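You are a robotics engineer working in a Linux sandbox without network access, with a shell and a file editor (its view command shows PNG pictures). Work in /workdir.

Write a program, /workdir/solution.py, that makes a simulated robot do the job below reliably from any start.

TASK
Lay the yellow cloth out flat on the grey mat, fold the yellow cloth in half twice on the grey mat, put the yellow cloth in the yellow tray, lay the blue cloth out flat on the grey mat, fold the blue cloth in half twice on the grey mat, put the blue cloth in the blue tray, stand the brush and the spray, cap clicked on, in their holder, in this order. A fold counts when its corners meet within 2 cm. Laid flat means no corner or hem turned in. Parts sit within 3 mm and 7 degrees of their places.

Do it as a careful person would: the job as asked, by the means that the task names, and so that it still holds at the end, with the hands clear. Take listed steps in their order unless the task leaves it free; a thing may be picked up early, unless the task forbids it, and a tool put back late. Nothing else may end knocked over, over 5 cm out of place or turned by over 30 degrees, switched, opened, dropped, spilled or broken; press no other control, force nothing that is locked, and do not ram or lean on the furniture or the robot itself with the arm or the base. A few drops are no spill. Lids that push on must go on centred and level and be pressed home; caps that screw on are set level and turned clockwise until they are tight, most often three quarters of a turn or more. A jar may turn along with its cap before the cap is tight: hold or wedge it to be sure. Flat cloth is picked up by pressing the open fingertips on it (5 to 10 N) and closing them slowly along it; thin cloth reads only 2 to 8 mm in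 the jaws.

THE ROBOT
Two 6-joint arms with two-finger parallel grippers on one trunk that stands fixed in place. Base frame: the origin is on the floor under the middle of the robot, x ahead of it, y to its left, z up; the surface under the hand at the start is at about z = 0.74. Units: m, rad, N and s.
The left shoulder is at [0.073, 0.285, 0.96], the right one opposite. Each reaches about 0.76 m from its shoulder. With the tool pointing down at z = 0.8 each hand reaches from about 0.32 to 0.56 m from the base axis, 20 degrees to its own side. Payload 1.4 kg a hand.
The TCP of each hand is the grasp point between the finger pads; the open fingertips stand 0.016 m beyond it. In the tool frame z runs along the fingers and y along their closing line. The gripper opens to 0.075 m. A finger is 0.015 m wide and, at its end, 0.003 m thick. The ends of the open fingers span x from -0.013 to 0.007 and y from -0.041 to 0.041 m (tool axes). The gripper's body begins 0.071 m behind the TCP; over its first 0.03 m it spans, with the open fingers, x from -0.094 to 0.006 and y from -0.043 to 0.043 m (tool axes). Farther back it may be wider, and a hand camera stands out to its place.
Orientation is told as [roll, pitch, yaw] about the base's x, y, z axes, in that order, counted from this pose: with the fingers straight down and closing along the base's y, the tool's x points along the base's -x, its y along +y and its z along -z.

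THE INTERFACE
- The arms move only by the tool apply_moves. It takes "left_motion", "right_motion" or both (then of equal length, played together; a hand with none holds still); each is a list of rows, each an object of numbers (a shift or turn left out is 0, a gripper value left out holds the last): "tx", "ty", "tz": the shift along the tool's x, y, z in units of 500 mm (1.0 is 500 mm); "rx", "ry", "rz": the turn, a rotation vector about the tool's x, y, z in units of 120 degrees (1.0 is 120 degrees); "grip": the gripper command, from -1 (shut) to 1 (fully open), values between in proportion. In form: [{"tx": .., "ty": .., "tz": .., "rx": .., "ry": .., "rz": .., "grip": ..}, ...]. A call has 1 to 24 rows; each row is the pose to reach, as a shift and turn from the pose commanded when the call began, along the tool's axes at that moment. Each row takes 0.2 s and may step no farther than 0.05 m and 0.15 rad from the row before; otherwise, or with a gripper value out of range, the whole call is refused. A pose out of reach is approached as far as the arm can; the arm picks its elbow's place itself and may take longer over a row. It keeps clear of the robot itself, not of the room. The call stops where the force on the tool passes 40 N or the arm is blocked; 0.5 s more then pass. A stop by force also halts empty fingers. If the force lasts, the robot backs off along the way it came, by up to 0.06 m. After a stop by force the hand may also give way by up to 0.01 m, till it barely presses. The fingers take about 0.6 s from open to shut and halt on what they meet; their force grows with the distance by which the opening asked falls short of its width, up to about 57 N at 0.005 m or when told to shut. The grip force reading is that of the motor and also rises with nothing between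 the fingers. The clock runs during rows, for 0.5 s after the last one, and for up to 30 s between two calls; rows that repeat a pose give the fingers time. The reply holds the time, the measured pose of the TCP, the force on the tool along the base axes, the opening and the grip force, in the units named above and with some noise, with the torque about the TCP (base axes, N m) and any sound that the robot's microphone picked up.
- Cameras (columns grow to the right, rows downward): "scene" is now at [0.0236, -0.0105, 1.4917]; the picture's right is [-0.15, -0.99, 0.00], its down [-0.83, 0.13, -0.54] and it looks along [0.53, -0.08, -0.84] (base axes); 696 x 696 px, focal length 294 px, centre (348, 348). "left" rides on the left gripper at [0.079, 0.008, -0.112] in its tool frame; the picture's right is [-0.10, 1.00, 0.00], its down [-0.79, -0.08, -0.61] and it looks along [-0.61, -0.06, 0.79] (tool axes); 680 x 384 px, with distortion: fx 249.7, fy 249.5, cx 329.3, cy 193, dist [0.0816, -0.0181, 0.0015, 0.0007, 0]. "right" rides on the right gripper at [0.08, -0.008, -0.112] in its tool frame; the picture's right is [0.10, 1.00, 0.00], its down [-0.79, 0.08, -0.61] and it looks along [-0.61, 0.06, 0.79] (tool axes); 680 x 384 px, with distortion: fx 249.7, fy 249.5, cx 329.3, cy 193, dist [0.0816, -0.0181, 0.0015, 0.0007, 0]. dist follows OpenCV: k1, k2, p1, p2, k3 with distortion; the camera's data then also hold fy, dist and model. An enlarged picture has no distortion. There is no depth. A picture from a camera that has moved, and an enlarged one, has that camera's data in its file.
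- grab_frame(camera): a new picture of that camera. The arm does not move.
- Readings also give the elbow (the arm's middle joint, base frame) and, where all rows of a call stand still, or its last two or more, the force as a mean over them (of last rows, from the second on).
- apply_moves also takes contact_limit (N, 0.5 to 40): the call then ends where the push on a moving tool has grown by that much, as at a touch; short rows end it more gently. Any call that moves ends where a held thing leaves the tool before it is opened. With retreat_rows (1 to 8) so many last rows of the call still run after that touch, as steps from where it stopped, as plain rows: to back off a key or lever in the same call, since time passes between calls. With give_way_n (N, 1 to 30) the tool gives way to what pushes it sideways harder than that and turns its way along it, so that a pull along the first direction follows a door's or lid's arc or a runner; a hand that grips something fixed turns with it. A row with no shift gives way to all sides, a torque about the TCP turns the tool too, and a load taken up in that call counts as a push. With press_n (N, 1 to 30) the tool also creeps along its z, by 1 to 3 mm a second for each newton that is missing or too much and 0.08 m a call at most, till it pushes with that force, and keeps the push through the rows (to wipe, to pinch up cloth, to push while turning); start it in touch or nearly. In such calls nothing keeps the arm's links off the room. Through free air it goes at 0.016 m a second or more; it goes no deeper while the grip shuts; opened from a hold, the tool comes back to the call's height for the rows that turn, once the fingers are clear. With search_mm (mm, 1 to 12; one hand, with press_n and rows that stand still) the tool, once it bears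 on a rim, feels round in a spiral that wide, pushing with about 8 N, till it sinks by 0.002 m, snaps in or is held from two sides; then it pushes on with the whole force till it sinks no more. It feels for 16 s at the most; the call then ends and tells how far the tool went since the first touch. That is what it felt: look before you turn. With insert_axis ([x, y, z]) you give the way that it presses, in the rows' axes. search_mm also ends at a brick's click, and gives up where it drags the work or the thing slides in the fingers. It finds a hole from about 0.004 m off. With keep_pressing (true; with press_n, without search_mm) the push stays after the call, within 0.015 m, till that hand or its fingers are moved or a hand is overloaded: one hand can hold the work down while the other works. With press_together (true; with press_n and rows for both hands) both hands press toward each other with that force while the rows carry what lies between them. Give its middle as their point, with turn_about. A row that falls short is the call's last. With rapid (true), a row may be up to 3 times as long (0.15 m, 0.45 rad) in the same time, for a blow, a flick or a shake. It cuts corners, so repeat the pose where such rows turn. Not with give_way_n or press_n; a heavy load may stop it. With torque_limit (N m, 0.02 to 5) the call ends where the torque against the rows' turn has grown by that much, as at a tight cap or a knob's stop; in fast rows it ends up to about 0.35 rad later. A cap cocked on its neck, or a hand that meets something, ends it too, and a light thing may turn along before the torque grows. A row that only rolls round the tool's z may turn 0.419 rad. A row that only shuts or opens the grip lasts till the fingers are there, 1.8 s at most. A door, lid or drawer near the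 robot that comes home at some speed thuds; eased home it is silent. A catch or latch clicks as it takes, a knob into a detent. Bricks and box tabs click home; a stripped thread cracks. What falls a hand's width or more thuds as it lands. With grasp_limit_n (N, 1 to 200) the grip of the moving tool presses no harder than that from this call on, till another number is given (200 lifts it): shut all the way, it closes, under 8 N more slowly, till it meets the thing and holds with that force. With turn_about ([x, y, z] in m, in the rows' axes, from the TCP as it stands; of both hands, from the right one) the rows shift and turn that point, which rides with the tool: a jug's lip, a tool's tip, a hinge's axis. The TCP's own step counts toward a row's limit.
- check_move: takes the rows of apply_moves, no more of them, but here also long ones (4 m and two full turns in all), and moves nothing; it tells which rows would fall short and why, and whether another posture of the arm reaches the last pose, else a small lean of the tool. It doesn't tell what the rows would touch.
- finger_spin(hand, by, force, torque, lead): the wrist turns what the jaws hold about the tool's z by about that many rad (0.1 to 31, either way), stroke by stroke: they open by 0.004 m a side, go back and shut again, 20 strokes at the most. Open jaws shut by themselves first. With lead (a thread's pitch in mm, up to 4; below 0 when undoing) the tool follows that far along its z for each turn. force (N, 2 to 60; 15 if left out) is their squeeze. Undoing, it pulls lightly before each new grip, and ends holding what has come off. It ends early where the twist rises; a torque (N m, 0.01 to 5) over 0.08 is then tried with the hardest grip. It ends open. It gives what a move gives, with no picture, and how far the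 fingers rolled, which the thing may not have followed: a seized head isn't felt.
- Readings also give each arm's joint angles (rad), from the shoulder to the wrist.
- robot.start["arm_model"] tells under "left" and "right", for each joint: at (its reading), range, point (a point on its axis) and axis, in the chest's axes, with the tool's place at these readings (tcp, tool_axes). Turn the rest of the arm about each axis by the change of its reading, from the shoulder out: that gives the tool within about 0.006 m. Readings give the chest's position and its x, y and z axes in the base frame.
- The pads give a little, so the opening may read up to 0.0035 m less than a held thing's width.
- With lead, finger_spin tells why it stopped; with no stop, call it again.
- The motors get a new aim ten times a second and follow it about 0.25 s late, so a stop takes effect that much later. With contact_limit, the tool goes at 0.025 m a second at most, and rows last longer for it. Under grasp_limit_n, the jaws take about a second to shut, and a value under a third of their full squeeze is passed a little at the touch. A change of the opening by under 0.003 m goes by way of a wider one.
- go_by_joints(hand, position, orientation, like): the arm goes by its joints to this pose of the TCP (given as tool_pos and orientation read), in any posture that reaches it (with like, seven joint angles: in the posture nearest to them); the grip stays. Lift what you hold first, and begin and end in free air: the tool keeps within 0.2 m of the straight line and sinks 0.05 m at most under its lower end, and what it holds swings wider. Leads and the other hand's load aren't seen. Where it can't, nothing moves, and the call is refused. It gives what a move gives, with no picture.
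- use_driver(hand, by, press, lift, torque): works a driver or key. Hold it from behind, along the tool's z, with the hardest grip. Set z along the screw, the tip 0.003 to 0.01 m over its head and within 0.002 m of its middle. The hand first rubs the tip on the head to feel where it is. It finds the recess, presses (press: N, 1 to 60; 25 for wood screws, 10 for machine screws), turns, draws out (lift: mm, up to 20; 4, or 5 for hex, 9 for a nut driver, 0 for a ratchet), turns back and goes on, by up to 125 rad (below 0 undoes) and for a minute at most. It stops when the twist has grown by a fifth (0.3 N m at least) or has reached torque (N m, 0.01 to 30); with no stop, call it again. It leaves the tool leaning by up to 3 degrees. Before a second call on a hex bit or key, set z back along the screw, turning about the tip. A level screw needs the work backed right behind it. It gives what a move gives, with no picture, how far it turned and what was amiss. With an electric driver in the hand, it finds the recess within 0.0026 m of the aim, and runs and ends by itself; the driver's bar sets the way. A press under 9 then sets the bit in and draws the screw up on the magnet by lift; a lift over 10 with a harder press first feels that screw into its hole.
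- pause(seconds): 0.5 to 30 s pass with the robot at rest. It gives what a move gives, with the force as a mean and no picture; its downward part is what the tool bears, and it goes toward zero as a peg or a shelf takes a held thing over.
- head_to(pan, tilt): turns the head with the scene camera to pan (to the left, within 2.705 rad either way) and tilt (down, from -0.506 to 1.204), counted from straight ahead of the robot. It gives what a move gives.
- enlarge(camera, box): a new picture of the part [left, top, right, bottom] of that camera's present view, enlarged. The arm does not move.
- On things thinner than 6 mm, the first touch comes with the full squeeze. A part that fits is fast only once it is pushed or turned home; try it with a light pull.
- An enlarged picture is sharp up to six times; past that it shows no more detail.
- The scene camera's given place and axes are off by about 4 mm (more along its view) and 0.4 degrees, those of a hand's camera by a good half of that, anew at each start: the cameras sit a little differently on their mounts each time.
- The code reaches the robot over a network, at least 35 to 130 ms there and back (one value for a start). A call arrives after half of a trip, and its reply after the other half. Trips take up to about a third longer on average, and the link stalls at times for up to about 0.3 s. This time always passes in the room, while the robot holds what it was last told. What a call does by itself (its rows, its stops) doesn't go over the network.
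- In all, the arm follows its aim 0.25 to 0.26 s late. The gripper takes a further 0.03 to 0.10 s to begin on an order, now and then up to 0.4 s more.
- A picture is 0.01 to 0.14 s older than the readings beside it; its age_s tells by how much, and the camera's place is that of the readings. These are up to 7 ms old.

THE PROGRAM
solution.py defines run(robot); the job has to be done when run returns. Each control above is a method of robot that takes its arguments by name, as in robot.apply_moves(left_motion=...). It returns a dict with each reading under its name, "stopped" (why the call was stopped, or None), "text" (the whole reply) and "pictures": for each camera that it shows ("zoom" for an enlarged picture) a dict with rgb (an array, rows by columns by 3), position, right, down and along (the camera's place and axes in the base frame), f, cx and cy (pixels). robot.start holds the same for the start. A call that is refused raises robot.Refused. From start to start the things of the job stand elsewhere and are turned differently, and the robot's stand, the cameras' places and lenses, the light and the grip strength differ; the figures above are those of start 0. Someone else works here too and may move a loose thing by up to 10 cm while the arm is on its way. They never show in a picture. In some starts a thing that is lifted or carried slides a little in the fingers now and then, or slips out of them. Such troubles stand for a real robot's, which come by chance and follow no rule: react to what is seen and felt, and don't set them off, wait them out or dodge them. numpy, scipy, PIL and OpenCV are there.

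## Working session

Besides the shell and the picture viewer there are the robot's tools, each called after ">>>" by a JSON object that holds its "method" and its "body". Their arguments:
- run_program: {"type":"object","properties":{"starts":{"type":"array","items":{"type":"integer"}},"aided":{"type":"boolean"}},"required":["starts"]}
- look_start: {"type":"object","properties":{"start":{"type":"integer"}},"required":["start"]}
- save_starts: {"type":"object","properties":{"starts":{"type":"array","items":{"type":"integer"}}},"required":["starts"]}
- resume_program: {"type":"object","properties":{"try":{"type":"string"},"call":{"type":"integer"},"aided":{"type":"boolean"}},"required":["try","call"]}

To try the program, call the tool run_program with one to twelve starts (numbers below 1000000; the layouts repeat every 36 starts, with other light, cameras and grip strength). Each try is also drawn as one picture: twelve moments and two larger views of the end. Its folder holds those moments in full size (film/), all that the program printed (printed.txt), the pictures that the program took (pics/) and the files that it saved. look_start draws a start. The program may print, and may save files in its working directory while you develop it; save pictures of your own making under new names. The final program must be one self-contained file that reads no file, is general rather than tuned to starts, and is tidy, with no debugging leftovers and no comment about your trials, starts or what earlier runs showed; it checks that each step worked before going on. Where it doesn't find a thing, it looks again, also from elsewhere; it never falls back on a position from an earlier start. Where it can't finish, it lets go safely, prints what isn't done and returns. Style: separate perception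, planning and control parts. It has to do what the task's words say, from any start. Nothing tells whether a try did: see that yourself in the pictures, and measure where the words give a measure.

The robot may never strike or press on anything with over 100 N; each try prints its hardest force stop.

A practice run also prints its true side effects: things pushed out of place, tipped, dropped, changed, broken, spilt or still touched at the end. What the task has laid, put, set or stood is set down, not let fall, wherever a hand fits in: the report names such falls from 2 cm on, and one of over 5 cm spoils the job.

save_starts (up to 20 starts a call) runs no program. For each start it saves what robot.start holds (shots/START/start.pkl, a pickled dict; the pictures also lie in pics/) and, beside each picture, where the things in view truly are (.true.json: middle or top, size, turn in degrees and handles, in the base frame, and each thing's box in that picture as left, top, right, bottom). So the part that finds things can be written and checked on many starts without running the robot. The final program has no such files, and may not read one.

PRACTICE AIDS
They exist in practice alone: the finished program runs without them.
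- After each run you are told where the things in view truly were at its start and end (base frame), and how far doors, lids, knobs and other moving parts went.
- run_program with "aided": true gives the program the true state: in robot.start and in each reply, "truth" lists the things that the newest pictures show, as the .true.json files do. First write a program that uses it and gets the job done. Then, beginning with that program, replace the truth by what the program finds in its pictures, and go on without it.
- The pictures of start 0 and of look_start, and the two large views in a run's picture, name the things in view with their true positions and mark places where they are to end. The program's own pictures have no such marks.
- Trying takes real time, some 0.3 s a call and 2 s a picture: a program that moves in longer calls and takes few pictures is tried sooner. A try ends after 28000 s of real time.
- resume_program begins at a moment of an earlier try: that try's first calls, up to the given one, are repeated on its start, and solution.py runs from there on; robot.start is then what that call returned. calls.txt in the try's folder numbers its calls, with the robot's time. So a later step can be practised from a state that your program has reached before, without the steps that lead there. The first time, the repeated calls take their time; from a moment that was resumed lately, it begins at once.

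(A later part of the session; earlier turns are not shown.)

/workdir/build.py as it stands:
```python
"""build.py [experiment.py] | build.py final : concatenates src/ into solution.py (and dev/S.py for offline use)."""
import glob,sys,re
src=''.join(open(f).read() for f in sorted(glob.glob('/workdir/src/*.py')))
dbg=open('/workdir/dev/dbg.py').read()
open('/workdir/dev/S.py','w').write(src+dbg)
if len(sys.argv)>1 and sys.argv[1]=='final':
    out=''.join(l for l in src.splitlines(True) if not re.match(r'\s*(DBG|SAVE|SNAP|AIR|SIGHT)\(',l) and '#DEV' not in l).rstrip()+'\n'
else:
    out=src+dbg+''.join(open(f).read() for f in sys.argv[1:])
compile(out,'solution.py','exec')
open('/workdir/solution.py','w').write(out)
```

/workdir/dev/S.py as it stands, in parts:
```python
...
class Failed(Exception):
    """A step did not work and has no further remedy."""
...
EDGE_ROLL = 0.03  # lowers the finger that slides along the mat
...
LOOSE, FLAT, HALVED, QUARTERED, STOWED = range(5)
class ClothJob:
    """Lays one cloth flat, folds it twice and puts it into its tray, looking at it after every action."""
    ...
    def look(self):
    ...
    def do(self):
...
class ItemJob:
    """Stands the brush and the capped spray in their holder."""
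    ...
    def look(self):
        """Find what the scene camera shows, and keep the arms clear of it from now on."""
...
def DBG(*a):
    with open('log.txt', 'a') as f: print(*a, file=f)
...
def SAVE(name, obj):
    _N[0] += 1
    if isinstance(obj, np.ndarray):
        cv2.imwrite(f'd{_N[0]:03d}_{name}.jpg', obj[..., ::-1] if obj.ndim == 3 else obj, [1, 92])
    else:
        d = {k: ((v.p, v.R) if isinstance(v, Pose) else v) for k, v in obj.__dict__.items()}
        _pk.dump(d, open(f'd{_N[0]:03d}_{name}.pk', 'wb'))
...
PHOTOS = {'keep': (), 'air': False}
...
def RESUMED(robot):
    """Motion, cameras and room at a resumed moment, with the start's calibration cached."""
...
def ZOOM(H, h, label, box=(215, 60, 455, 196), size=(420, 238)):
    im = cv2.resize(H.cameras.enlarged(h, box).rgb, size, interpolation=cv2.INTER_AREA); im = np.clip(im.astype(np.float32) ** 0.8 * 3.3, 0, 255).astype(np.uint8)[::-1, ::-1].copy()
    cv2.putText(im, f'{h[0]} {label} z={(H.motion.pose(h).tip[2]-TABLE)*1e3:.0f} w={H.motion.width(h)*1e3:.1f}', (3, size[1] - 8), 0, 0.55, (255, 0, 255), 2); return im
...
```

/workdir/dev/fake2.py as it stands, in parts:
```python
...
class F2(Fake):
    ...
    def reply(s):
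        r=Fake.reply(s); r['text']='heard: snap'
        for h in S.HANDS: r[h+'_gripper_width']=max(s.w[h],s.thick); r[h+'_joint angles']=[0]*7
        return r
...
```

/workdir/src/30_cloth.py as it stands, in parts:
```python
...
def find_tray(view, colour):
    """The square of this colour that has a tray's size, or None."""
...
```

```bash
cd /workdir && cat src/30_cloth.py && cat dev/e37.py dev/e38.py dev/dbg.py
```

```text
# ----------------------------------------------------------------------------
# Perception: trays and cloths
# ----------------------------------------------------------------------------

COLOURS = {"yellow": (24, 122), "blue": (106, 95)}  # hue, least saturation
TRAY_HALF, TRAY_RIM, TRAY_FLOOR = 0.088, 0.02, 0.004
CLOTH_SIDE, CLOTH_HEIGHT = 0.25, 0.002
SPREAD_AREA, LAYERED_AREA = 0.044, 0.038  # a smaller cloth has no two free corners to count on
BULGE = 0.004  # by which a well-folded cloth looks larger than it is
SCATTER = 0.02  # the most by which the corners of a fold may lie apart
SHARP = 0.25  # the least squareness of a free corner


def colour_mask(view, colour):
    hue, least = COLOURS[colour]
    hsv = cv2.cvtColor(cv2.GaussianBlur(view.rgb, (0, 0), 0.7), cv2.COLOR_RGB2HSV).astype(np.float32)
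    return ((abs(wrap(hsv[..., 0] - hue, 180)) < 11) & (hsv[..., 1] > least) & (hsv[..., 2] > 25)).astype(np.uint8)


def hull_mask(view, points):
    hull = cv2.convexHull(np.round(view.project(points) * 8).astype(np.int32))
    return cv2.fillConvexPoly(np.zeros(view.rgb.shape[:2], np.uint8), hull, 1, shift=3)


def tray_box(tray, margin=0.0):
    return [at(place, height) for place in tray.place(SQUARE * (TRAY_HALF + margin)) for height in (0.0, TRAY_RIM)]


def find_tray(view, colour):
    """The square of this colour that has a tray's size, or None."""
    mask = colour_mask(view, colour).astype(np.float32)
    grid = Grid(view.on_level(np.array(mask.shape[::-1]) / 2), 0.45, 0.003)
    top = view.sample(mask, grid.points(TRAY_RIM / 2))
    size, best = int(2 * TRAY_HALF / grid.step), (0.0, None)
    for yaw in np.radians(np.arange(-45, 45, 5)):
        turn = cv2.getRotationMatrix2D(tuple((np.array(top.shape) - 1) / 2), -np.degrees(yaw), 1.0)
        upright = cv2.warpAffine(top, turn, top.shape)
        inside, near, far = (cv2.blur(upright, (n, n)) * n * n for n in (size - 2, size + 4, size + 10))
        score = 3 * inside / (size - 2) ** 2 - 2 - (far - near) / (12 * size + 84)
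        row, column = np.unravel_index(score.argmax(), score.shape)
        pixel = cv2.invertAffineTransform(turn) @ [column, row, 1]
        best = max(best, (score.max(), Square(grid.place(pixel), yaw)), key=lambda pair: pair[0])
    return refine_tray(view, mask, best[1]) if best[0] > 0.35 else None


def tray_is_at(view, colour, tray):
    return colour_mask(view, colour)[hull_mask(view, tray_box(tray, -0.003)) > 0].mean() > 0.95


def refine_tray(view, mask, tray):
    """Fit the tray's silhouette to the mask's border."""
    inner = cv2.distanceTransform(mask.astype(np.uint8), cv2.DIST_L2, 5)
    distance = cv2.distanceTransform(1 - mask.astype(np.uint8), cv2.DIST_L2, 5) - inner
    shares = np.linspace(0.12, 0.88, 15)[:, None]

    def gaps(x):
        square, points = Square(x[:2], x[2]), []
        corners = square.place(SQUARE * TRAY_HALF)
        for a, b in zip(corners, np.roll(corners, -1, 0)):
            faces_camera = left_of(b - a) @ (view.pose.p[:2] - a) < 0
            points += [at(place, 0.002 if faces_camera else TRAY_RIM) for place in a + shares * (b - a)]
        return ndimage.map_coordinates(distance, view.project(points).T[::-1], order=1, mode="nearest")

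    x = least_squares(gaps, [*tray.middle, tray.yaw], loss="cauchy", f_scale=2.0, x_scale=[0.01, 0.01, 0.1]).x
    return Square(x[:2], x[2])


def resampled(loop, step=0.001):
    closed = np.vstack([loop, loop[:1]])
    length = np.r_[0, np.cumsum(np.linalg.norm(np.diff(closed, axis=0), axis=1))]
    marks = np.arange(0, length[-1], step)
    return np.stack([np.interp(marks, length, closed[:, k]) for k in (0, 1)], 1)


def signed_area(loop):
    return 0.5 * float(np.sum(loop[:, 0] * np.roll(loop[:, 1], -1) - loop[:, 1] * np.roll(loop[:, 0], -1)))


@dataclass
class Corner:
    """A sharp turn of a cloth's outline, which runs counterclockwise."""
    place: np.ndarray
    index: int
    edges: np.ndarray  # directions of the outline's two arms: the one before, the one after
    angle: float
    square: float  # near 1 for a sharp right angle
    quality: float  # near 1 if it also lies flat and single

    @property
    def inward(self):
        return unit(self.edges.sum(0))


@dataclass
class Hem:
    """A stretch of the outline that may be a hem between two corners."""
    ends: np.ndarray
    ways: np.ndarray  # its direction from each end
    length: float
    score: float  # above 0 for a likely one


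class Cloth:
    """A cloth as one picture shows it, laid onto the table's plane."""

    def __init__(self, view, mask, hidden, height):
        self.view, self.mask, self.height = view, mask, height
        contour = max(cv2.findContours(mask, cv2.RETR_EXTERNAL, cv2.CHAIN_APPROX_NONE)[0], key=len)[:, 0]
        contour = ndimage.gaussian_filter1d(contour.astype(float), 1.0, axis=0, mode="wrap")
        outline = resampled(view.on_level(contour, height)[:, :2])
        self.outline = outline if signed_area(outline) > 0 else outline[::-1]
        self.area = signed_area(self.outline)
        self.grid = Grid((outline.min(0) + outline.max(0)) / 2, np.ptp(outline, axis=0) / 2 + 0.02, 0.001)
        self.filled = cv2.fillPoly(np.zeros(self.grid.shape, np.uint8),
                                   [np.round(self.grid.pixel(outline)).astype(np.int32)], 1)
        self.depth = cv2.distanceTransform(self.filled, cv2.DIST_L2, 5) * self.grid.step
        self.middle = self.grid.place(np.argwhere(self.filled).mean(0)[::-1])
        self.top = view.sample(view.rgb, self.grid.points(height))
        self.creases = self._creases()
        pixels = np.round(view.project([at(place, height) for place in self.outline])).astype(int)
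        pixels = np.clip(pixels, 0, np.array(mask.shape[::-1]) - 1)
        self.cut = cv2.dilate(hidden, np.ones((9, 9), np.uint8))[pixels[:, 1], pixels[:, 0]] > 0
        self.corners = self._corners()

    def _creases(self):
        """The steepness of the shading within the outline, in shares of the brightness per millimetre."""
        inside = (self.depth > 0.0025).astype(np.float32)
        light = np.log(self.top.max(-1).astype(np.float32) + 5)
        smooth = cv2.GaussianBlur(light * inside, (0, 0), 1.5) / (cv2.GaussianBlur(inside, (0, 0), 1.5) + 1e-6)
        return np.hypot(*np.gradient(smooth)) * inside

    def stretch(self, index, first, last):
        return self.outline[np.arange(index + first, index + last, np.sign(last - first)) % len(self.outline)]

    def _angles(self, span):
        before, after = (np.roll(self.outline, k, 0) - self.outline for k in (span, -span))
        return (np.arctan2(*before.T[::-1]) - np.arctan2(*after.T[::-1])) % (2 * np.pi)

    def _corners(self):
        sharp, wide = self._angles(9), self._angles(30)
        turn = sharp + self._angles(18)
        peaks = (turn == ndimage.minimum_filter1d(turn, 21, mode="wrap")) & (np.minimum(sharp, wide + 0.2) < 2.5)
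        corners = []
        for index in np.nonzero(peaks & ~ndimage.maximum_filter1d(self.cut, 21, mode="wrap"))[0]:
            arms = [self.stretch(index, 3 * way, 22 * way) for way in (-1, 1)]
            edges = np.array([unit(arm[-7:].mean(0) - arm[:7].mean(0)) for arm in arms])
            angle = (heading(edges[0]) - heading(edges[1])) % (2 * np.pi)
            place = self.outline[index]
            if 0.5 < angle < 2.4:
                normals = np.array([left_of(edge) for edge in edges])
                meeting = np.linalg.solve(normals, [n @ arm.mean(0) for n, arm in zip(normals, arms)])
                place = meeting if norm(meeting - place) < 0.005 else place
            shape = np.array([(sharp[index] - 1.68) / 0.3, (angle - np.pi / 2) / 0.25, (wide[index] - np.pi / 2) / 0.35])
            near = (np.linalg.norm(self.grid.points()[..., :2] - place, axis=-1) < 0.04) & (self.depth > 0.003)
            creased = np.percentile(self.creases[near], 92) if near.any() else 1.0
            square = float(np.exp(-shape @ shape / 4))
            corners.append(Corner(place, int(index), edges, angle, square, square / (1 + (creased / 0.03) ** 2)))
        return corners

    def hems(self):
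        """Stretches between two corners, scored by how long, straight and smooth they are."""
        hems = []
        for a, b in itertools.permutations([corner for corner in self.corners if corner.angle < 2.6], 2):
            count, chord, line = (b.index - a.index) % len(self.outline), norm(b.place - a.place), unit(b.place - a.place)
            if not 0.12 < chord < CLOTH_SIDE + 0.018 or not 100 < count < 330:
                continue
            points = self.stretch(a.index, 0, count)
            insets = (points - a.place) @ left_of(line)
            band = points[count // 8:-count // 8:2, None] + np.outer([0.004, 0.008, 0.014, 0.022], left_of(line))
            rough = np.minimum(self.grid.look_up(self.creases, band), 0.05).mean()
            length = min(CLOTH_SIDE, chord + 0.6 * (count / 1000 - chord) * (insets.min() > -0.015))
            ends = sum(0.6 * c.square + 0.3 * c.quality - 0.5 * max(0.0, c.angle - 1.9) for c in (a, b))
            score = 8 * (length - CLOTH_SIDE) + 25 * insets.min() - 6 * insets.max() - 50 * rough + ends
            ways = np.array([unit(points[55] - points[8]), unit(points[-55] - points[-8])])
            hems.append(Hem(np.array([a.place, b.place]), ways, length, float(score)))
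        return hems

    def places(self, inset):
        """All places that lie so far within the outline."""
        return self.grid.place(np.argwhere(self.depth > inset)[:, ::-1])

    def core(self, inset):
        """The corners of what lies so far within the outline."""
        places = (1000 * self.places(inset)).astype(np.float32)
        return cv2.approxPolyDP(cv2.convexHull(places), 4, True)[:, 0].astype(float) / 1000 if len(places) else []

    def pleat_share(self, start, end):
        """How far along this side of the cloth, as a share, its shading is the roughest."""
        shares, inward = np.linspace(0.08, 0.92, 40), left_of(unit(end - start))
        inward = inward * np.sign(inward @ (self.middle - start))
        places = start + shares[:, None, None] * (end - start) + np.array([0.02, 0.04, 0.06, 0.08])[:, None] * inward
        weights = self.grid.look_up(self.creases, places).mean(1) ** 2 + 1e-9
        return float(weights @ shares / weights.sum())

    def halfway(self, start, end):
        """The middle of a side, counting the length that a ripple takes up."""
        hidden = max(0.0, CLOTH_SIDE + 0.004 - norm(end - start))
        return (start + end) / 2 + unit(end - start) * hidden / 2 * np.clip((self.pleat_share(start, end) - 0.5) / 0.15, -1, 1)

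    def tip(self, place):
        """The sharp, free corner at this place, or None."""
        tips = [corner for corner in self.corners if norm(corner.place - place) < 0.016 and corner.square > SHARP]
        return max(tips, key=lambda corner: corner.square, default=None)


class Quad:
    """Four straight hems fitted to a cloth's outline, counterclockwise."""

    def __init__(self, cloth):
        outline = cloth.outline
        corners = cv2.boxPoints(cv2.minAreaRect(outline.astype(np.float32))).astype(float)
        corners = corners if signed_area(corners) > 0 else corners[::-1]
        for _ in range(3):
            shares, insets = self._measure(corners, outline)
            lines = []
            for k, start in enumerate(corners):
                mine = (abs(insets).argmin(0) == k) & (abs(shares[k] - 0.5) < 0.4)
                points = outline[mine] if mine.sum() > 10 else np.array([start, corners[(k + 1) % 4]])
                line = cv2.fitLine((1000 * points).astype(np.float32), cv2.DIST_HUBER, 0, 0.01, 0.01).ravel()
                lines.append([*left_of(line[:2]), left_of(line[:2]) @ line[2:] / 1000])
            pairs = np.stack([np.roll(lines, 1, 0), lines], 1)
            if abs(np.linalg.det(pairs[..., :2])).min() < 0.5:
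                break
            corners = np.linalg.solve(pairs[..., :2], pairs[..., 2:])[..., 0]
        shares, insets = self._measure(corners, outline)
        self.corners, self.middle = corners, corners.mean(0)
        self.lengths = np.linalg.norm(np.roll(corners, -1, 0) - corners, axis=1)
        self.midpoints = (np.roll(corners, -1, 0) + corners) / 2
        self.corner_gaps = np.maximum(np.linalg.norm(outline[:, None] - corners, axis=-1).min(0), 0.0)
        self.hem_gaps = np.array([np.max(abs(insets[k]), initial=0.0,
                                         where=(abs(insets).argmin(0) == k) & (abs(shares[k] - 0.5) < 0.4))
                                  for k in range(4)])

    @staticmethod
    def _measure(corners, points):
        """For each hem and point: how far along the hem it lies, as a share, and how far inside."""
        hems = np.roll(corners, -1, 0) - corners
        offsets = points - corners[:, None]
        lengths = np.linalg.norm(hems, axis=1, keepdims=True) + 1e-9
        return ((offsets * hems[:, None]).sum(-1) / lengths ** 2,
                (offsets * (hems[:, ::-1] * [-1, 1])[:, None]).sum(-1) / lengths)

    def inward(self, k):
        return unit(unit(self.corners[k - 1] - self.corners[k]) + unit(self.corners[(k + 1) % 4] - self.corners[k]))

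    def hem(self, k, cloth):
        """This side as a hem, between the cloth's nearest points to its corners."""
        corners = np.roll(self.corners, -k, 0)[:2]
        way = unit(corners[1] - corners[0])
        ends = cloth.outline[np.linalg.norm(cloth.outline[:, None] - corners, axis=-1).argmin(0)]
        flaw = self.corner_gaps[k] + self.corner_gaps[(k + 1) % 4] + self.hem_gaps[k]
        return Hem(ends, np.array([way, -way]), min(CLOTH_SIDE, self.lengths[k]), -12 * flaw + 8 * min(0.0, self.lengths[k] - CLOTH_SIDE))

    def facing(self, way):
        """The number of the hem that lies farthest this way."""
        return int(np.argmax([left_of(unit(self.corners[k] - self.corners[(k + 1) % 4])) @ way for k in range(4)]))


def is_spread(cloth, quad):
    """Whether the cloth lies single and four-sided, though it may be pleated or have a tip turned in."""
    return cloth.area > SPREAD_AREA and quad.hem_gaps.max() < 0.022 and 0.17 < quad.lengths.min() and quad.lengths.max() < 0.29


def has_full_size(cloth, quad):
    """Whether its hems are straight and of their whole length, whatever the tips are like."""
    ends = np.array([cloth.tip(corner).place if cloth.tip(corner) else corner for corner in quad.corners])
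    sides = np.linalg.norm(ends - np.roll(ends, 1, 0), axis=1) - CLOTH_SIDE
    return sides.min() > -0.011 and sides.max() < 0.014 and cloth.area > 0.0605 and quad.hem_gaps.max() < 0.009


def is_halved(quad, spine):
    """Whether the outline is so near to half the cloth's, with its fold this way, that the corners meet in pairs."""
    sides = np.roll(quad.lengths, -quad.facing(spine)) - [CLOTH_SIDE, CLOTH_SIDE / 2] * 2
    scatter = np.hypot(2 * (sides[1::2].max() - BULGE / 2), max(0.0, sides[2] - 2 * BULGE))
    return sides.min() > -0.016 and scatter < SCATTER and quad.corner_gaps.max() < 0.016 and quad.hem_gaps.max() < 0.014
< truncated lines 276-282 >
...lengths.min() and quad.lengths.max() < 0.15 and scatter < SCATTER and quad.hem_gaps.max() < 0.011
            and quad.corner_gaps.max() < 0.02 and quad.corner_gaps[np.argmin(quad.corners @ (spine + crease))] < 0.012)


def is_stowed(cloth, tray):
    """Whether the cloth lies within the tray, neither bunched up nor come apart."""
    hull = cv2.convexHull(cloth.outline.astype(np.float32))
    return (abs(tray.offset(cloth.outline)).max() < TRAY_HALF + 0.03 and 0.012 < cv2.contourArea(hull) < 0.022
            and cv2.minEnclosingCircle(hull)[1] < 0.11)


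def contact(cloth, tray):
    """The middle of where the cloth lies against the tray's rim or over it; None if it does not."""
    touching = abs(tray.offset(cloth.outline)).max(1) < TRAY_HALF + 0.012
    return cloth.outline[touching].mean(0) if touching.sum() > 8 else None


def overhang(mat, places):
    """How far these places reach beyond the mat."""
    return float(abs(mat.offset(places)).max() - MAT_HALF)


def find_cloth(view, colour, tray=None):
    """The largest patch of this colour outside its tray, or None."""
    hidden = np.zeros(view.rgb.shape[:2], np.uint8)
    hidden[[0, -1]] = hidden[:, [0, -1]] = 1
    if tray is not None:
        hidden |= hull_mask(view, tray_box(tray, 0.004))
    mask = cv2.morphologyEx(colour_mask(view, colour) & (1 - hidden), cv2.MORPH_OPEN, np.ones((2, 2), np.uint8))
    return largest_patch(view, np.maximum(mask, np.roll(mask, -1, (0, 1))) & colour_mask(view, colour) & (1 - hidden), hidden, CLOTH_HEIGHT)


def find_stowed_cloth(empty, view, colour):
    """The cloth in its tray, which is paler than the tray in a like picture of it empty; or None."""
    before, now = (np.ptp(np.log(cv2.GaussianBlur(picture.rgb, (0, 0), 1.5) + 8.0), axis=-1) for picture in (empty, view))
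    mask = colour_mask(view, colour) & ((before - now > 0.025) | (colour_mask(empty, colour) == 0))
    for operation, size in ((cv2.MORPH_OPEN, 3), (cv2.MORPH_CLOSE, 9), (cv2.MORPH_OPEN, 7)):
        mask = cv2.morphologyEx(mask, operation, np.ones((size, size), np.uint8))
    return largest_patch(view, mask, np.zeros_like(mask), 2 * TRAY_FLOOR)


def largest_patch(view, mask, hidden, height):
    count, labels, stats, _ = cv2.connectedComponentsWithStats(mask)
    if count < 2 or stats[1:, cv2.CC_STAT_AREA].max() < 600:
        return None
    return Cloth(view, (labels == 1 + stats[1:, cv2.CC_STAT_AREA].argmax()).astype(np.uint8), hidden, height)


def hangs_from(view, colour, tip):
    """Whether a hand's camera shows the cloth reaching up to the fingertips."""
    count, labels, stats, _ = cv2.connectedComponentsWithStats(colour_mask(view, colour))
    column, row = np.round(view.project([tip])[0]).astype(int)
    return any(stats[label, cv2.CC_STAT_AREA] > 1500 for label in set(labels[row - 15:row + 15, column - 75:column + 75].ravel()) - {0})


def has_moved(before, now, colour):
    """Whether the later of two like pictures shows this colour where the earlier one does not."""
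    new = colour_mask(now, colour) > cv2.dilate(colour_mask(before, colour), np.ones((7, 7), np.uint8))
    return cv2.morphologyEx(new.astype(np.uint8), cv2.MORPH_OPEN, np.ones((3, 3), np.uint8)).sum() > 200
LIMIT = 900
def CORNER(job, p, inward, label):
    H = job.hands; h = 'right' if p[1] < 0 else 'left'
    for hh, turn in itertools.product((h, 'left' if h == 'right' else 'right'), (0, -0.5, 0.5, -1.0, 1.0)):
        yaw = heading(inward) + turn
        hold = reachable_hold(job.room, hh, at(p + 0.02 * inward, 0.075), yaw, 0.35 * along(yaw))
        if hold and job.room.way_in({hh: hold.pose()}) is not None and H.approach({hh: hold.pose()}, {hh: 0.075}):
            SAVE('corner_' + label, ZOOM(H, hh, label, (130, 0, 550, 237), (760, 430))); H.park([hh]); break
def DEV_HOOK(job):
    t = job.hands.motion.reply['time_s']
    if job.last == 'fold2' and job.crease is not None:
        way = unit(job.spine + job.crease); CORNER(job, job.quad.corners[np.argmin(job.quad.corners @ way)], way, 'open')
    if t > LIMIT - 80 * (job.state == LOOSE): raise Failed('time')
def run(robot):
    try:
        no = int(_os.getcwd().split('start')[-1].split('_')[0]); order = 'blue yellow items' if no % 2 else 'yellow blue items'
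        m, c, room = RESUMED(robot); DBG(order); PHOTOS['after'] = True
        jobs = {cc: ClothJob(m, c, room, cc, s) for cc, s in (('yellow', 1), ('blue', -1))}
        for j in jobs.values(): j.find_tray()
        items = ItemJob(m, c, room)
        for what in order.split():
            try:
                if m.reply['time_s'] > LIMIT - 150: break
                if what == 'items':
                    for step in (lambda: items.stand_in_holder(BRUSH), items.put_cap_on, lambda: items.stand_in_holder(SPRAY)):
                        try: step(); DBG('STEP OK', NOW(m))
                        except Failed as e: DBG('FAILED', e)
                else:
                    j = jobs[what]; items.look(); j.do(); DBG('DONE', what, NOW(m))
                    way = unit(max((turned(cc, j.tray.yaw) for cc in SQUARE), key=lambda w: w @ (j.tray.middle - room.mat.place([-0.1, 0]))))
                    CORNER(j, j.tray.middle - 0.075 * way, way, 'stowed')
            except Failed as e: DBG('FAILED', e); break
            except Exception:
                import traceback; DBG(traceback.format_exc()); Hands(m, c, room).stand_down(); break
    except Exception:
        import traceback; DBG(traceback.format_exc())
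BOX = (170, 20, 510, 212)
def DEV_HOOK(job): pass
def run(robot):
    global EDGE_ROLL
    try:
        no = int(_os.getcwd().split('start')[-1].split('_')[0])
        m, c, room = RESUMED(robot); ims = []
        job = ClothJob(m, c, room, *(('blue', -1) if no % 2 else ('yellow', 1))); job.look(); H = job.hands; q = job.quad
        if no == 113: EDGE_ROLL = 0.08
        plan, wipe = room.plan(plan_second_fold, np.roll(q.corners, -q.facing(along(0)), 0), job.tray); P = plan.pinches; DBG(P); u = np.r_[plan.onward, 0]; (h, p), = P.items()
        def shot(label, top=True):
            ims.append(ZOOM(H, h, label, BOX))
            if top: ims.append(cv2.resize(c.scene(m.pose(h).tip[:2] - 0.02 * u[:2], 0.11, 0.02).rgb[150:545], (420, 238), interpolation=cv2.INTER_AREA))
        H.reach(P); leads = H.land({h: p.pose(0.002)}, 7.0); shot('landed', False)
        for part in (H.SHUT[:4], H.SHUT[4:6], H.SHUT[6:]): H.stroke(P, leads, 0.002, part); shot('closing', False)
        H.squeeze(P)
        H.carry(plan.way[:1], 0.11); shot('lift')
        H.carry(plan.way[1:3], 0.11); shot('up')
        H.carry(plan.way[3:5], 0.11); shot('near')
        H.carry(plan.way[5:6], 0.11); m.settle(plan.way[5], reach=0.004, turn=0.05, tries=1); shot('down')
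        m.grip({h: 0.018}); shot('open', False)
        H.carry(plan.way[6:7], 0.06); shot('clear', False); H.carry(plan.way[7:], 0.06); shot('beyond', False)
        H.park(P, 0.05); job.last = 'fold2'; job.look()
        ims.append(cv2.resize(job.cloth.view.rgb[190:515, 61:635], (420, 238), interpolation=cv2.INTER_AREA))
        SHEET('steps', ims, 4)
    except Exception:
        import traceback; DBG(traceback.format_exc())

import pickle as _pk, time as _time, os as _os
np.set_printoptions(precision=4, suppress=True, linewidth=200)
_T0 = _time.time()
def DBG(*a):
    with open('log.txt', 'a') as f: print(*a, file=f)
_N = [0]
def SAVE(name, obj):
    _N[0] += 1
    if isinstance(obj, np.ndarray):
        cv2.imwrite(f'd{_N[0]:03d}_{name}.jpg', obj[..., ::-1] if obj.ndim == 3 else obj, [1, 92])
    else:
        d = {k: ((v.p, v.R) if isinstance(v, Pose) else v) for k, v in obj.__dict__.items()}
        _pk.dump(d, open(f'd{_N[0]:03d}_{name}.pk', 'wb'))
def LOAD(f):
    v = View.__new__(View); d = _pk.load(open(f, 'rb'))
    v.__dict__.update({k: (Pose(*x) if isinstance(x, tuple) else x) for k, x in d.items()}); return v
_call = Motion.call
_CALLS = [0]
def _logged(self, name, **k):
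    t0 = self.reply['time_s']; r = _call(self, name, **k); _CALLS[0] += 1
    n = len(k.get('left_motion', k.get('right_motion', [])))
    with open('texts.txt', 'a') as f: print(f'#{_CALLS[0]} {name} rows={n} dt={r.get("time_s", t0) - t0:.1f}', ' | '.join(l for l in r['text'].split('\n') if not any(w in l for w in ('elbow', 'chest', 'torque:', 'head pan', 'orientation'))) if name == 'apply_moves' else '', file=f)
    cut = r.get('stopped') or next((key + ' ' + str(r[key]) for key in r if 'out of reach' in key), None)
    extra = [l for l in r['text'].split('\n') if ('sound' in l or 'leant' in l or 'heard' in l)]
    if cut or extra: DBG('   !', _CALLS[0], name, cut, extra)
    if 'truth' in r: self.truth = {**getattr(self, 'truth', {}), **{t['name']: t for t in r['truth']}}
    return r
Motion.call = _logged
def NOW(m): return f"[#{_CALLS[0]} t={m.reply['time_s']} real={_time.time()-_T0:.0f}]"
def DRAW(cloth, marks=(), scale=2):
    im = cv2.resize(cloth.top, None, fx=scale, fy=scale, interpolation=cv2.INTER_CUBIC)
    P = lambda p: tuple(int(v) for v in np.round((cloth.grid.pixel(p) + 0.5) * scale - 0.5))
    for c in cloth.corners:
        col = (255, 0, 0) if c.quality > 0.3 else (255, 255, 255)
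        cv2.circle(im, P(c.place), 4, col, 1)
        cv2.putText(im, f'{c.quality:.2f}', P(c.place + 0.012 * c.inward), 0, 0.5, col, 1)
    for p in marks: cv2.drawMarker(im, P(p), (255, 0, 255), 1, 12, 2)
    cv2.putText(im, f'A={cloth.area*1e4:.0f}', (2, im.shape[0] - 5), 0, 0.6, (0, 255, 0), 1)
    n = max(im.shape[:2] + (330 * scale,)); out = np.zeros((n, n, 3), np.uint8); out[:im.shape[0], :im.shape[1]] = im
    return out
def STATE(m, hs=('right',)):
    def tipz(h): p = m.pose(h); return round(((p.tip[2] - TABLE) - 0.005 * abs(p.R[2, 0])) * 1e3, 1)
    return ' | '.join(f"{h[0]} {m.pose(h).tip[:2].round(3)} z={tipz(h)} tilt={np.degrees(m.pose(h).R[2,1]):.1f} w={m.width(h)*1e3:.1f} g={m.reply[h+'_gripper_force']:.0f} F={m.force(h).round(0)}" for h in hs) + f" t={m.reply['time_s']} #{_CALLS[0]}"
_NAMES = {'brush': 'dust brush', 'spray': 'screen spray', 'cap': 'spray cap'}
def TRUTH(hand, b):
    T = getattr(hand.motion, 'truth', {}); t = T.get(_NAMES[b.kind.name])
    if not t or 'grey mat' not in T: return (b.foot - [0, 0, TABLE]).round(4).tolist()
    c = np.array(t['centre']) + np.r_[hand.room.mat.middle - T['grey mat']['top'][:2], 0]
    return f"err{((b.foot + b.axis * t['size'][2] / 2 - c) * 1e3).round(1).tolist()} tilt{t.get('tilt')}"
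def SIGHT(hand, view, body, seen, tag='sight'):
    im = view.rgb.copy()
    for b, col in ((body, (0, 255, 0)), (seen, (255, 0, 255))):
        for p in view.project(silhouette(b.kind, b.foot, b.axis, view.pose.p)) if b else (): cv2.circle(im, tuple(np.round(np.clip(p, -9, 999)).astype(int).tolist()), 2, col, -1)
    SAVE(f'{tag}_{body.kind.name}', im); SAVE(f'{tag}_{body.kind.name}', view)
    DBG(' ', tag, body.kind.name, 'expected', TRUTH(hand, body), 'seen', seen and (((seen.foot - body.foot) * 1e3).round(1).tolist(), TRUTH(hand, seen), round(float(likeness(view, item_mask(view, body.kind.colour), body.kind, seen.foot, seen.axis)), 2)))

PHOTOS = {'keep': (), 'air': False}
def SNAP(hands, hs, label):
    if label not in PHOTOS['keep']: return
    ims = []
    for h in hs:
        im = cv2.resize(hands.cameras.enlarged(h, [235, 75, 435, 188]).rgb, (400, 226), interpolation=cv2.INTER_AREA); im = np.clip(im.astype(np.float32) ** 0.8 * 3.3, 0, 255).astype(np.uint8)
        cv2.putText(im, f'{h[0]} {label} w={hands.motion.width(h)*1e3:.1f}', (3, 216), 0, 0.55, (255, 0, 255), 2); ims.append(im)
    SAVE('snap_' + label, np.vstack(ims))
def AIR(hands):
    if PHOTOS['air']: SAVE('air', hands.cameras.scene([hands.motion.pose(h).tip[:2] for h in HANDS], 0.05, 0.10).rgb)
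def SEEN(job, name):
    cl, q = job.cloth, job.quad
    if cl is None: DBG('SEEN', name, None); return
    SAVE(name, cl.view); SAVE(name, DRAW(cl, q.corners))
    tips = [round(max((c.square for c in cl.corners if norm(c.place - k) < 0.016), default=0.0), 1) for k in q.corners]
    DBG('SEEN', job.colour, name, f'd{_N[0]:03d} A={cl.area*1e4:.0f} len', (q.lengths * 1e3).round().astype(int).tolist(), 'cgap', (q.corner_gaps * 1e3).round().astype(int).tolist(), 'hgap', int(q.hem_gaps.max() * 1e3), 'tips', tips, 'over', round(overhang(job.room.mat, cl.outline) * 1e3), NOW(job.hands.motion))
def RESUMED(robot):
    """Motion, cameras and room at a resumed moment, with the start's calibration cached."""
    no = int(_os.getcwd().split('start')[-1].split('_')[0]); m = Motion(robot); c = Cameras(m); f = f'/workdir/cal/{no}.pk'
    if m.reply['time_s'] > 1:
        for h in HANDS: m.adrift[h] = True; m.resume_command(h)
    if _os.path.exists(f) and m.reply['time_s'] > 1:
        d = _pk.load(open(f, 'rb')); c.head = d['head']; c.correction = Pose(*d['corr']); mat = Square(*d['mat'])
        for h in HANDS: m.arms[h].errors = d[h]
        m.move({h: [parking_pose(h)] for h in HANDS})
        m.call('head_to', pan=c.head[0], tilt=c.head[1]); c.whole('scene')
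    else:
        mat = set_up(m, c); d = dict(head=c.head, corr=(c.correction.p, c.correction.R), mat=(mat.middle, mat.yaw), **{h: m.arms[h].errors for h in HANDS})
        _pk.dump(d, open('cal.pk', 'wb'))
    DBG(_os.getcwd(), mat, NOW(m))
    return m, c, Room(m.arms, mat)
def FILM(hands, label, hs=HANDS, box=(170, 0, 510, 192)):
    ims = []
    for h in hs:
        im = cv2.resize(hands.cameras.enlarged(h, box).rgb, (510, 288), interpolation=cv2.INTER_AREA); im = np.clip(im.astype(np.float32) ** 0.8 * 3.3, 0, 255).astype(np.uint8)[::-1, ::-1].copy()
        cv2.putText(im, f'{h[0]} {label} z={(hands.motion.pose(h).tip[2]-TABLE)*1e3:.0f} w={hands.motion.width(h)*1e3:.1f}', (3, 280), 0, 0.6, (255, 0, 255), 2); ims.append(im)
    SAVE('film_' + label, np.vstack(ims))
def ZOOM(H, h, label, box=(215, 60, 455, 196), size=(420, 238)):
    im = cv2.resize(H.cameras.enlarged(h, box).rgb, size, interpolation=cv2.INTER_AREA); im = np.clip(im.astype(np.float32) ** 0.8 * 3.3, 0, 255).astype(np.uint8)[::-1, ::-1].copy()
    cv2.putText(im, f'{h[0]} {label} z={(H.motion.pose(h).tip[2]-TABLE)*1e3:.0f} w={H.motion.width(h)*1e3:.1f}', (3, size[1] - 8), 0, 0.55, (255, 0, 255), 2); return im
def SHEET(name, ims, cols=4):
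    ims = ims + [ims[0] * 0] * (-len(ims) % cols); SAVE(name, np.vstack([np.hstack(ims[k:k + cols]) for k in range(0, len(ims), cols)]))
def AFTER_DOWN(hand, held, find_place):
    if not PHOTOS.get('after'): return
    h = hand.look_at_held(held); T = getattr(hand.motion, 'truth', {})
    if held.kind is CAP and 'spray cap' in T and 'screen spray' in T: DBG('   TRUE cap-spray', ((np.array(T['spray cap']['centre']) - T['screen spray']['centre']) * 1e3).round(1), T['spray cap'].get('tilt'), T['screen spray'].get('tilt'))

def ARCH(H, h):
    v = H.cameras.enlarged(h, (170, 20, 510, 212)); SAVE('arch', v); SAVE('arch', v.rgb[::-1, ::-1].copy()); DBG(' arch', STATE(H.motion, HANDS))
```

```bash
cd /workdir && sed -n 1,215p src/40_plan.py | grep -n "class Pinch" ; awk '/^class Pinch/,/^def pair_of_pinches/' src/40_plan.py; cat src/90_job.py
```

```text
107:class Pinch:
class Pinch:
    """Where and how a hand sets its open fingertips on the table."""
    place: np.ndarray
    yaw: float
    lean: float
    opening: float = PINCH_OPENING
    anchor: float = 0.0  # 1 or -1: the finger on that side of the tool's y stays put as the jaws close
    roll: float = 0.0  # lifts the finger on the tool's +y side

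    def pose(self, height=0.0, width=None):
        """The hand's pose, so high above the table, when the jaws have closed to this width."""
        width = self.opening if width is None else width
        place = self.place + (self.opening - width) / 2 * self.drift
        axes = rot(np.r_[self.roll * along(self.yaw), 0.0]) @ tool_axes(self.yaw, self.lean)
        return tip_pose(at(place, height + 0.005 * abs(np.sin(self.lean)) + width / 2 * abs(np.sin(self.roll))), axes)

    @property
    def drift(self):
        """The way that the hand goes as the jaws close."""
        return self.anchor * left_of(along(self.yaw))


@dataclass
class Hold:
    """Where a hand holds cloth in the air; tilt is the level direction of its fingers, times the angle."""
    point: np.ndarray
    yaw: float
    tilt: np.ndarray

    def pose(self):
        return tip_pose(self.point, tilted(self.tilt) @ tool_axes(self.yaw))


def azimuth(room, hand, place):
    return heading(place[:2] - room.arms[hand].base[:2])


def own_turn(room, hand, place, yaw):
    """The same direction, counted within half a turn of the arm's own."""
    return azimuth(room, hand, place) + wrap(yaw - azimuth(room, hand, place))


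def reachable_hold(room, hand, point, yaw, tilt=(0.0, 0.0)):
    """The hold nearest to the wished one that the arm can take, or None."""
    bearing = azimuth(room, hand, point)
    yaw = float(np.clip(yaw, bearing - 1.8, bearing + 1.8))
    for more in sorted(np.arange(-0.6, 1.3, 0.1), key=abs):
        hold = Hold(point, yaw, np.asarray(tilt) + more * along(bearing))
        if room.allows(hand, hold.pose()):
            return hold
    return None


def pair_of_holds(room, points, yaws, tilts):
    """Holds for both hands near the wished tilts, but leaning apart as far as it takes; or None."""
    line = unit(points["left"][:2] - points["right"][:2])
    spreads = [spread * line for spread in np.arange(0.0, 0.9, 0.15)] + [np.array([0.0, spread]) for spread in (0.2, 0.4, 0.6)]
    for spread, outward in sorted(itertools.product(spreads, (0.0, 0.3, 0.6)), key=lambda pair: norm(np.r_[pair])):
        holds = {}
        for hand in HANDS:
            tilt = tilts[hand] - SIDE[hand] * spread + outward * along(azimuth(room, hand, points[hand]))
            tilt = (tilt @ line) * line + np.clip(tilt @ left_of(line), -MOST_ROLL, MOST_ROLL) * left_of(line)
            holds[hand] = reachable_hold(room, hand, points[hand], yaws[hand], tilt)
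        if all(holds.values()) and room.apart({hand: hold.pose() for hand, hold in holds.items()}, AIR_GAP):
            return holds
        if not all(holds.values()) and not spread.any():
            break
    return None


def leaning_pinches(room, hand, places, yaw, **options):
    """For each lean at which the hand can set its fingertips down at all these places, those pinches; best first."""
    leans = sorted(np.arange(-0.4, MOST_LEAN + 0.01, 0.1), key=lambda lean: abs(lean - 0.12))
    rows = ([Pinch(place, own_turn(room, hand, places[0], yaw), lean, **options) for place in places] for lean in leans)
    return [row for row in rows if room.allows(hand, *(pinch.pose() for pinch in row), row[-1].pose(0.04))]


def pinch_place(cloth, target, yaw, opening=PINCH_OPENING, inset=0.002):
    """The place nearest to the target at which both fingertips stand on the cloth, or None."""
    places = Grid(target, 0.05, 0.002).points()[..., :2].reshape(-1, 2)
    feet = turned(SQUARE * [0.005, opening / 2 + 0.002], yaw)
    places = places[cloth.grid.look_up(cloth.depth, places[:, None] + feet).min(1) >= inset]
    return places[np.linalg.norm(places - target, axis=1).argmin()] if len(places) else None


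def pinch_options(room, hand, cloth, target, yaws, yaw_cost, opening=PINCH_OPENING):
    """The pinches near a point of the cloth that the hand can take, each with its cost, the cheapest first."""
    options = []
    for yaw in yaws:
        place = pinch_place(cloth, target, yaw, opening)
        for pinch, in [] if place is None else leaning_pinches(room, hand, [place], yaw, opening=opening):
            options.append((yaw_cost(pinch.yaw) + 2 * (pinch.lean - 0.1) ** 2 + 20 * norm(place - target), pinch))
    return sorted(options, key=lambda option: option[0])


def pair_of_pinches(room, options, most=40):

# ----------------------------------------------------------------------------
# The whole job
# ----------------------------------------------------------------------------

STEPS = ("lay flat, fold twice and stow the yellow cloth", "lay flat, fold twice and stow the blue cloth",
         "stand the brush in the holder", "click the cap on the spray", "stand the spray in the holder")


def do_steps(motion, cameras, room):
    """Work through the steps, yielding after each."""
    items = ItemJob(motion, cameras, room)
    cloths = [ClothJob(motion, cameras, room, colour, side) for colour, side in (("yellow", 1), ("blue", -1))]
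    for cloth in cloths:
        cloth.find_tray()
    for cloth in cloths:
        items.look()
        yield cloth.do()
    yield items.stand_in_holder(BRUSH)
    yield items.put_cap_on()
    for kind in (SPRAY, BRUSH):
        items.stand_in_holder(kind)
    yield items.put_cap_on()


def run(robot):
    motion = Motion(robot)
    cameras, room, done = Cameras(motion), None, 0
    try:
        room = Room(motion.arms, set_up(motion, cameras))
        for _ in do_steps(motion, cameras, room):
            print("Done:", STEPS[done])
            done += 1
    except (Failed, robot.Refused) as reason:
        if room:
            Hands(motion, cameras, room).stand_down()
        print(f"Stopped: {reason}.\nNot done:", "; ".join(STEPS[done:]))
```

```bash
cd /workdir && sed -n 274,284p src/30_cloth.py && cat > dev/e39.py <<'EOF'
LIMIT = 800
COUNT = [0]
NO = int(_os.getcwd().split('start')[-1].split('_')[0]) if 'start' in _os.getcwd() else 0
ClothJob.is_flat = lambda self: self.cloth.area > 0.0595 and self.quad.corner_gaps.max() < 0.015 and self.quad.lengths.min() > 0.236 and self.quad.lengths.max() < 0.268 and self.quad.hem_gaps.max() < 0.011
def DEV_HOOK(job):
    global END_HELD, EDGE_ROLL
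    t = job.hands.motion.reply['time_s']
    job.hands.PINCHING = 7.0; PHOTOS['keep'] = ()
    if job.state == QUARTERED: job.state = LOOSE
    if job.state == HALVED:
        k = NO + COUNT[0]; COUNT[0] += 1
        END_HELD = (0.030, 0.036, 0.042)[k % 3]; EDGE_ROLL, job.hands.PINCHING = ((0.03, 7.0), (0.045, 12.0))[k % 2]
        PHOTOS['keep'] = ('closed', 'down', 'free')
        DBG('VARIANT', END_HELD, EDGE_ROLL)
    if t > LIMIT - 90 * (job.state == LOOSE): raise Failed('time')
def SNAP(hands, hs, label):
    if label in PHOTOS['keep']:
        for h in hs: SAVE('snap_' + label, ZOOM(hands, h, label, (150, 10, 530, 225)))
def run(robot):
    try:
        m, c, room = RESUMED(robot)
        jobs = {cc: ClothJob(m, c, room, cc, s) for cc, s in (('yellow', 1), ('blue', -1))}
        for j in jobs.values(): j.find_tray()
        items = ItemJob(m, c, room)
        try:
            j = jobs['blue' if NO // 6 % 2 else 'yellow']; items.look(); j.do()
        except Failed as e: DBG('FAILED', e)
    except Exception:
        import traceback; DBG(traceback.format_exc())
EOF
cat dev/fake2.py | head -60; python3 build.py dev/e39.py && timeout 500 python3 dev/fake2.py 2>&1 | tail -15
```

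```text
    scatter = np.hypot(2 * (sides[1::2].max() - BULGE / 2), max(0.0, sides[2] - 2 * BULGE))
    return sides.min() > -0.016 and scatter < SCATTER and quad.corner_gaps.max() < 0.016 and quad.hem_gaps.max() < 0.014


def is_quartered(quad, spine, crease):
    """Whether the outline is so near to a quarter of the cloth's, with its folds these ways, that all corners meet."""
    hems, tails = quad.lengths[[quad.facing(-spine), quad.facing(-crease)]] - CLOTH_SIDE / 2 - BULGE
    scatter = np.hypot(2 * max(0.0, hems), max(0.0, tails))
    return (0.113 < quad.lengths.min() and quad.lengths.max() < 0.15 and scatter < SCATTER and quad.hem_gaps.max() < 0.011
            and quad.corner_gaps.max() < 0.02 and quad.corner_gaps[np.argmin(quad.corners @ (spine + crease))] < 0.012)

"""Dry run of the control code with a perfect fake robot."""
import sys,os; sys.path.insert(0,'/workdir/dev'); sys.argv=sys.argv[:1]
from fake import *
import S as _unused
import importlib; S=sys.modules['sol']
os.chdir('/tmp'); open('log.txt','w').close()
class F2(Fake):
    Refused=RuntimeError; thick=0.0015
    def reply(s):
        r=Fake.reply(s); r['text']='heard: snap'
        for h in S.HANDS: r[h+'_gripper_width']=max(s.w[h],s.thick); r[h+'_joint angles']=[0]*7
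        return r
r=F2(); m=S.Motion(r); c=S.Cameras(m); mat=S.Square(np.array([0.433,0.01]),0.0); room=S.Room(m.arms,mat)
V=S.LOAD('/workdir/runs/022_start0/d001_items.pk'); c.scene=lambda *a,**k: V; c.close_up=lambda *a: V; c.whole=lambda *a: V
j=S.ItemJob(m,c,room); j.look(); print(j.bodies.keys(),j.holder)
for k in (S.BRUSH,S.CAP,S.SPRAY):
    r.thick=2*k.radius; b=j.bodies[k]
    print(k.name,j.bring(b,S.cap_seat(j.bodies[S.SPRAY]) if k is S.CAP else S.socket_seat(j.holder,k),j.collar_seen if k is S.CAP else lambda: j.socket_seen(k)),r.t)
r.thick=0.032; j.make_room(j.bodies[S.SPRAY]); j.hand.stand_down(); r.thick=0.0015
for f in ('/workdir/runs/022_start18/d041_items.pk',):
    import glob; V=S.LOAD(sorted(glob.glob('/workdir/runs/022_start18/d*_items.pk'))[-1]); j.holder=None; j.look(); print(j.bodies)
V=S.LOAD('/workdir/runs/022_start0/d001_items.pk'); j.holder=None; j.look()
S.hangs_from=lambda *a: False; S.ClothJob.look=lambda s: None
from t_feas import synth,rect
cj=S.ClothJob(m,c,room,'yellow',1); cj.hands.undisturbed=lambda: True; cj.hands.has_all_layers=lambda *a: True; cj.tray=S.Square(mat.place([0.14,0.272]),0.0); room.trays['yellow']=cj.tray
cj.cloth,cj.quad=synth(rect(mat.middle,0.02,0.25,0.25)); cj.halve(); print('halved',r.t,cj.spine)
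cj.cloth,cj.quad=synth(rect(mat.middle,S.heading(cj.spine),0.125,0.25)); cj.quarter(); print('quartered',r.t,cj.crease)
cj.cloth,cj.quad=synth(rect(mat.middle+[-0.04,0.05],S.heading(cj.crease),0.125,0.125)); cj.stow(); print('stowed',r.t,cj.last)
cj.cloth,cj.quad=synth(rect(mat.middle,0.02,0.25,0.25)); print(cj.mend_corner(0),cj.mend_corner(0),cj.stretch(),cj.hang(-9),r.t)
dict_keys([Kind(name='brush', colour='brown', radius=0.011, coloured=0.048, height=0.094, grip_height=0.043), Kind(name='spray', colour='teal', radius=0.016, coloured=0.062, height=0.095, grip_height=0.047), Kind(name='cap', colour='black', radius=0.0114, coloured=0.028, height=0.028, grip_height=0.022)]) Square(middle=array([ 0.4549, -0.429 ]), yaw=np.float64(-0.00821985666069615))
brush True 18.800000000000004
cap True 39.1
spray True 58.30000000000002
{Kind(name='brush', colour='brown', radius=0.011, coloured=0.048, height=0.094, grip_height=0.043): Body(kind=Kind(name='brush', colour='brown', radius=0.011, coloured=0.048, height=0.094, grip_height=0.043), foot=array([ 0.476 , -0.3821,  0.743 ]), axis=array([0., 0., 1.])), Kind(name='spray', colour='teal', radius=0.016, coloured=0.062, height=0.095, grip_height=0.047): Body(kind=Kind(name='spray', colour='teal', radius=0.016, coloured=0.062, height=0.095, grip_height=0.047), foot=array([ 0.4275, -0.3817,  0.743 ]), axis=array([0., 0., 1.])), Kind(name='cap', colour='black', radius=0.0114, coloured=0.028, height=0.028, grip_height=0.022): Body(kind=Kind(name='cap', colour='black', radius=0.0114, coloured=0.028, height=0.028, grip_height=0.022), foot=array([ 0.4275, -0.3817,  0.809 ]), axis=array([0., 0., 1.]))}
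halved 99.60000000000005 [1. 0.]
quartered 133.20000000000007 [-0.  1.]
stowed 151.70000000000005 stowed
True False False True 191.5999999999999
```

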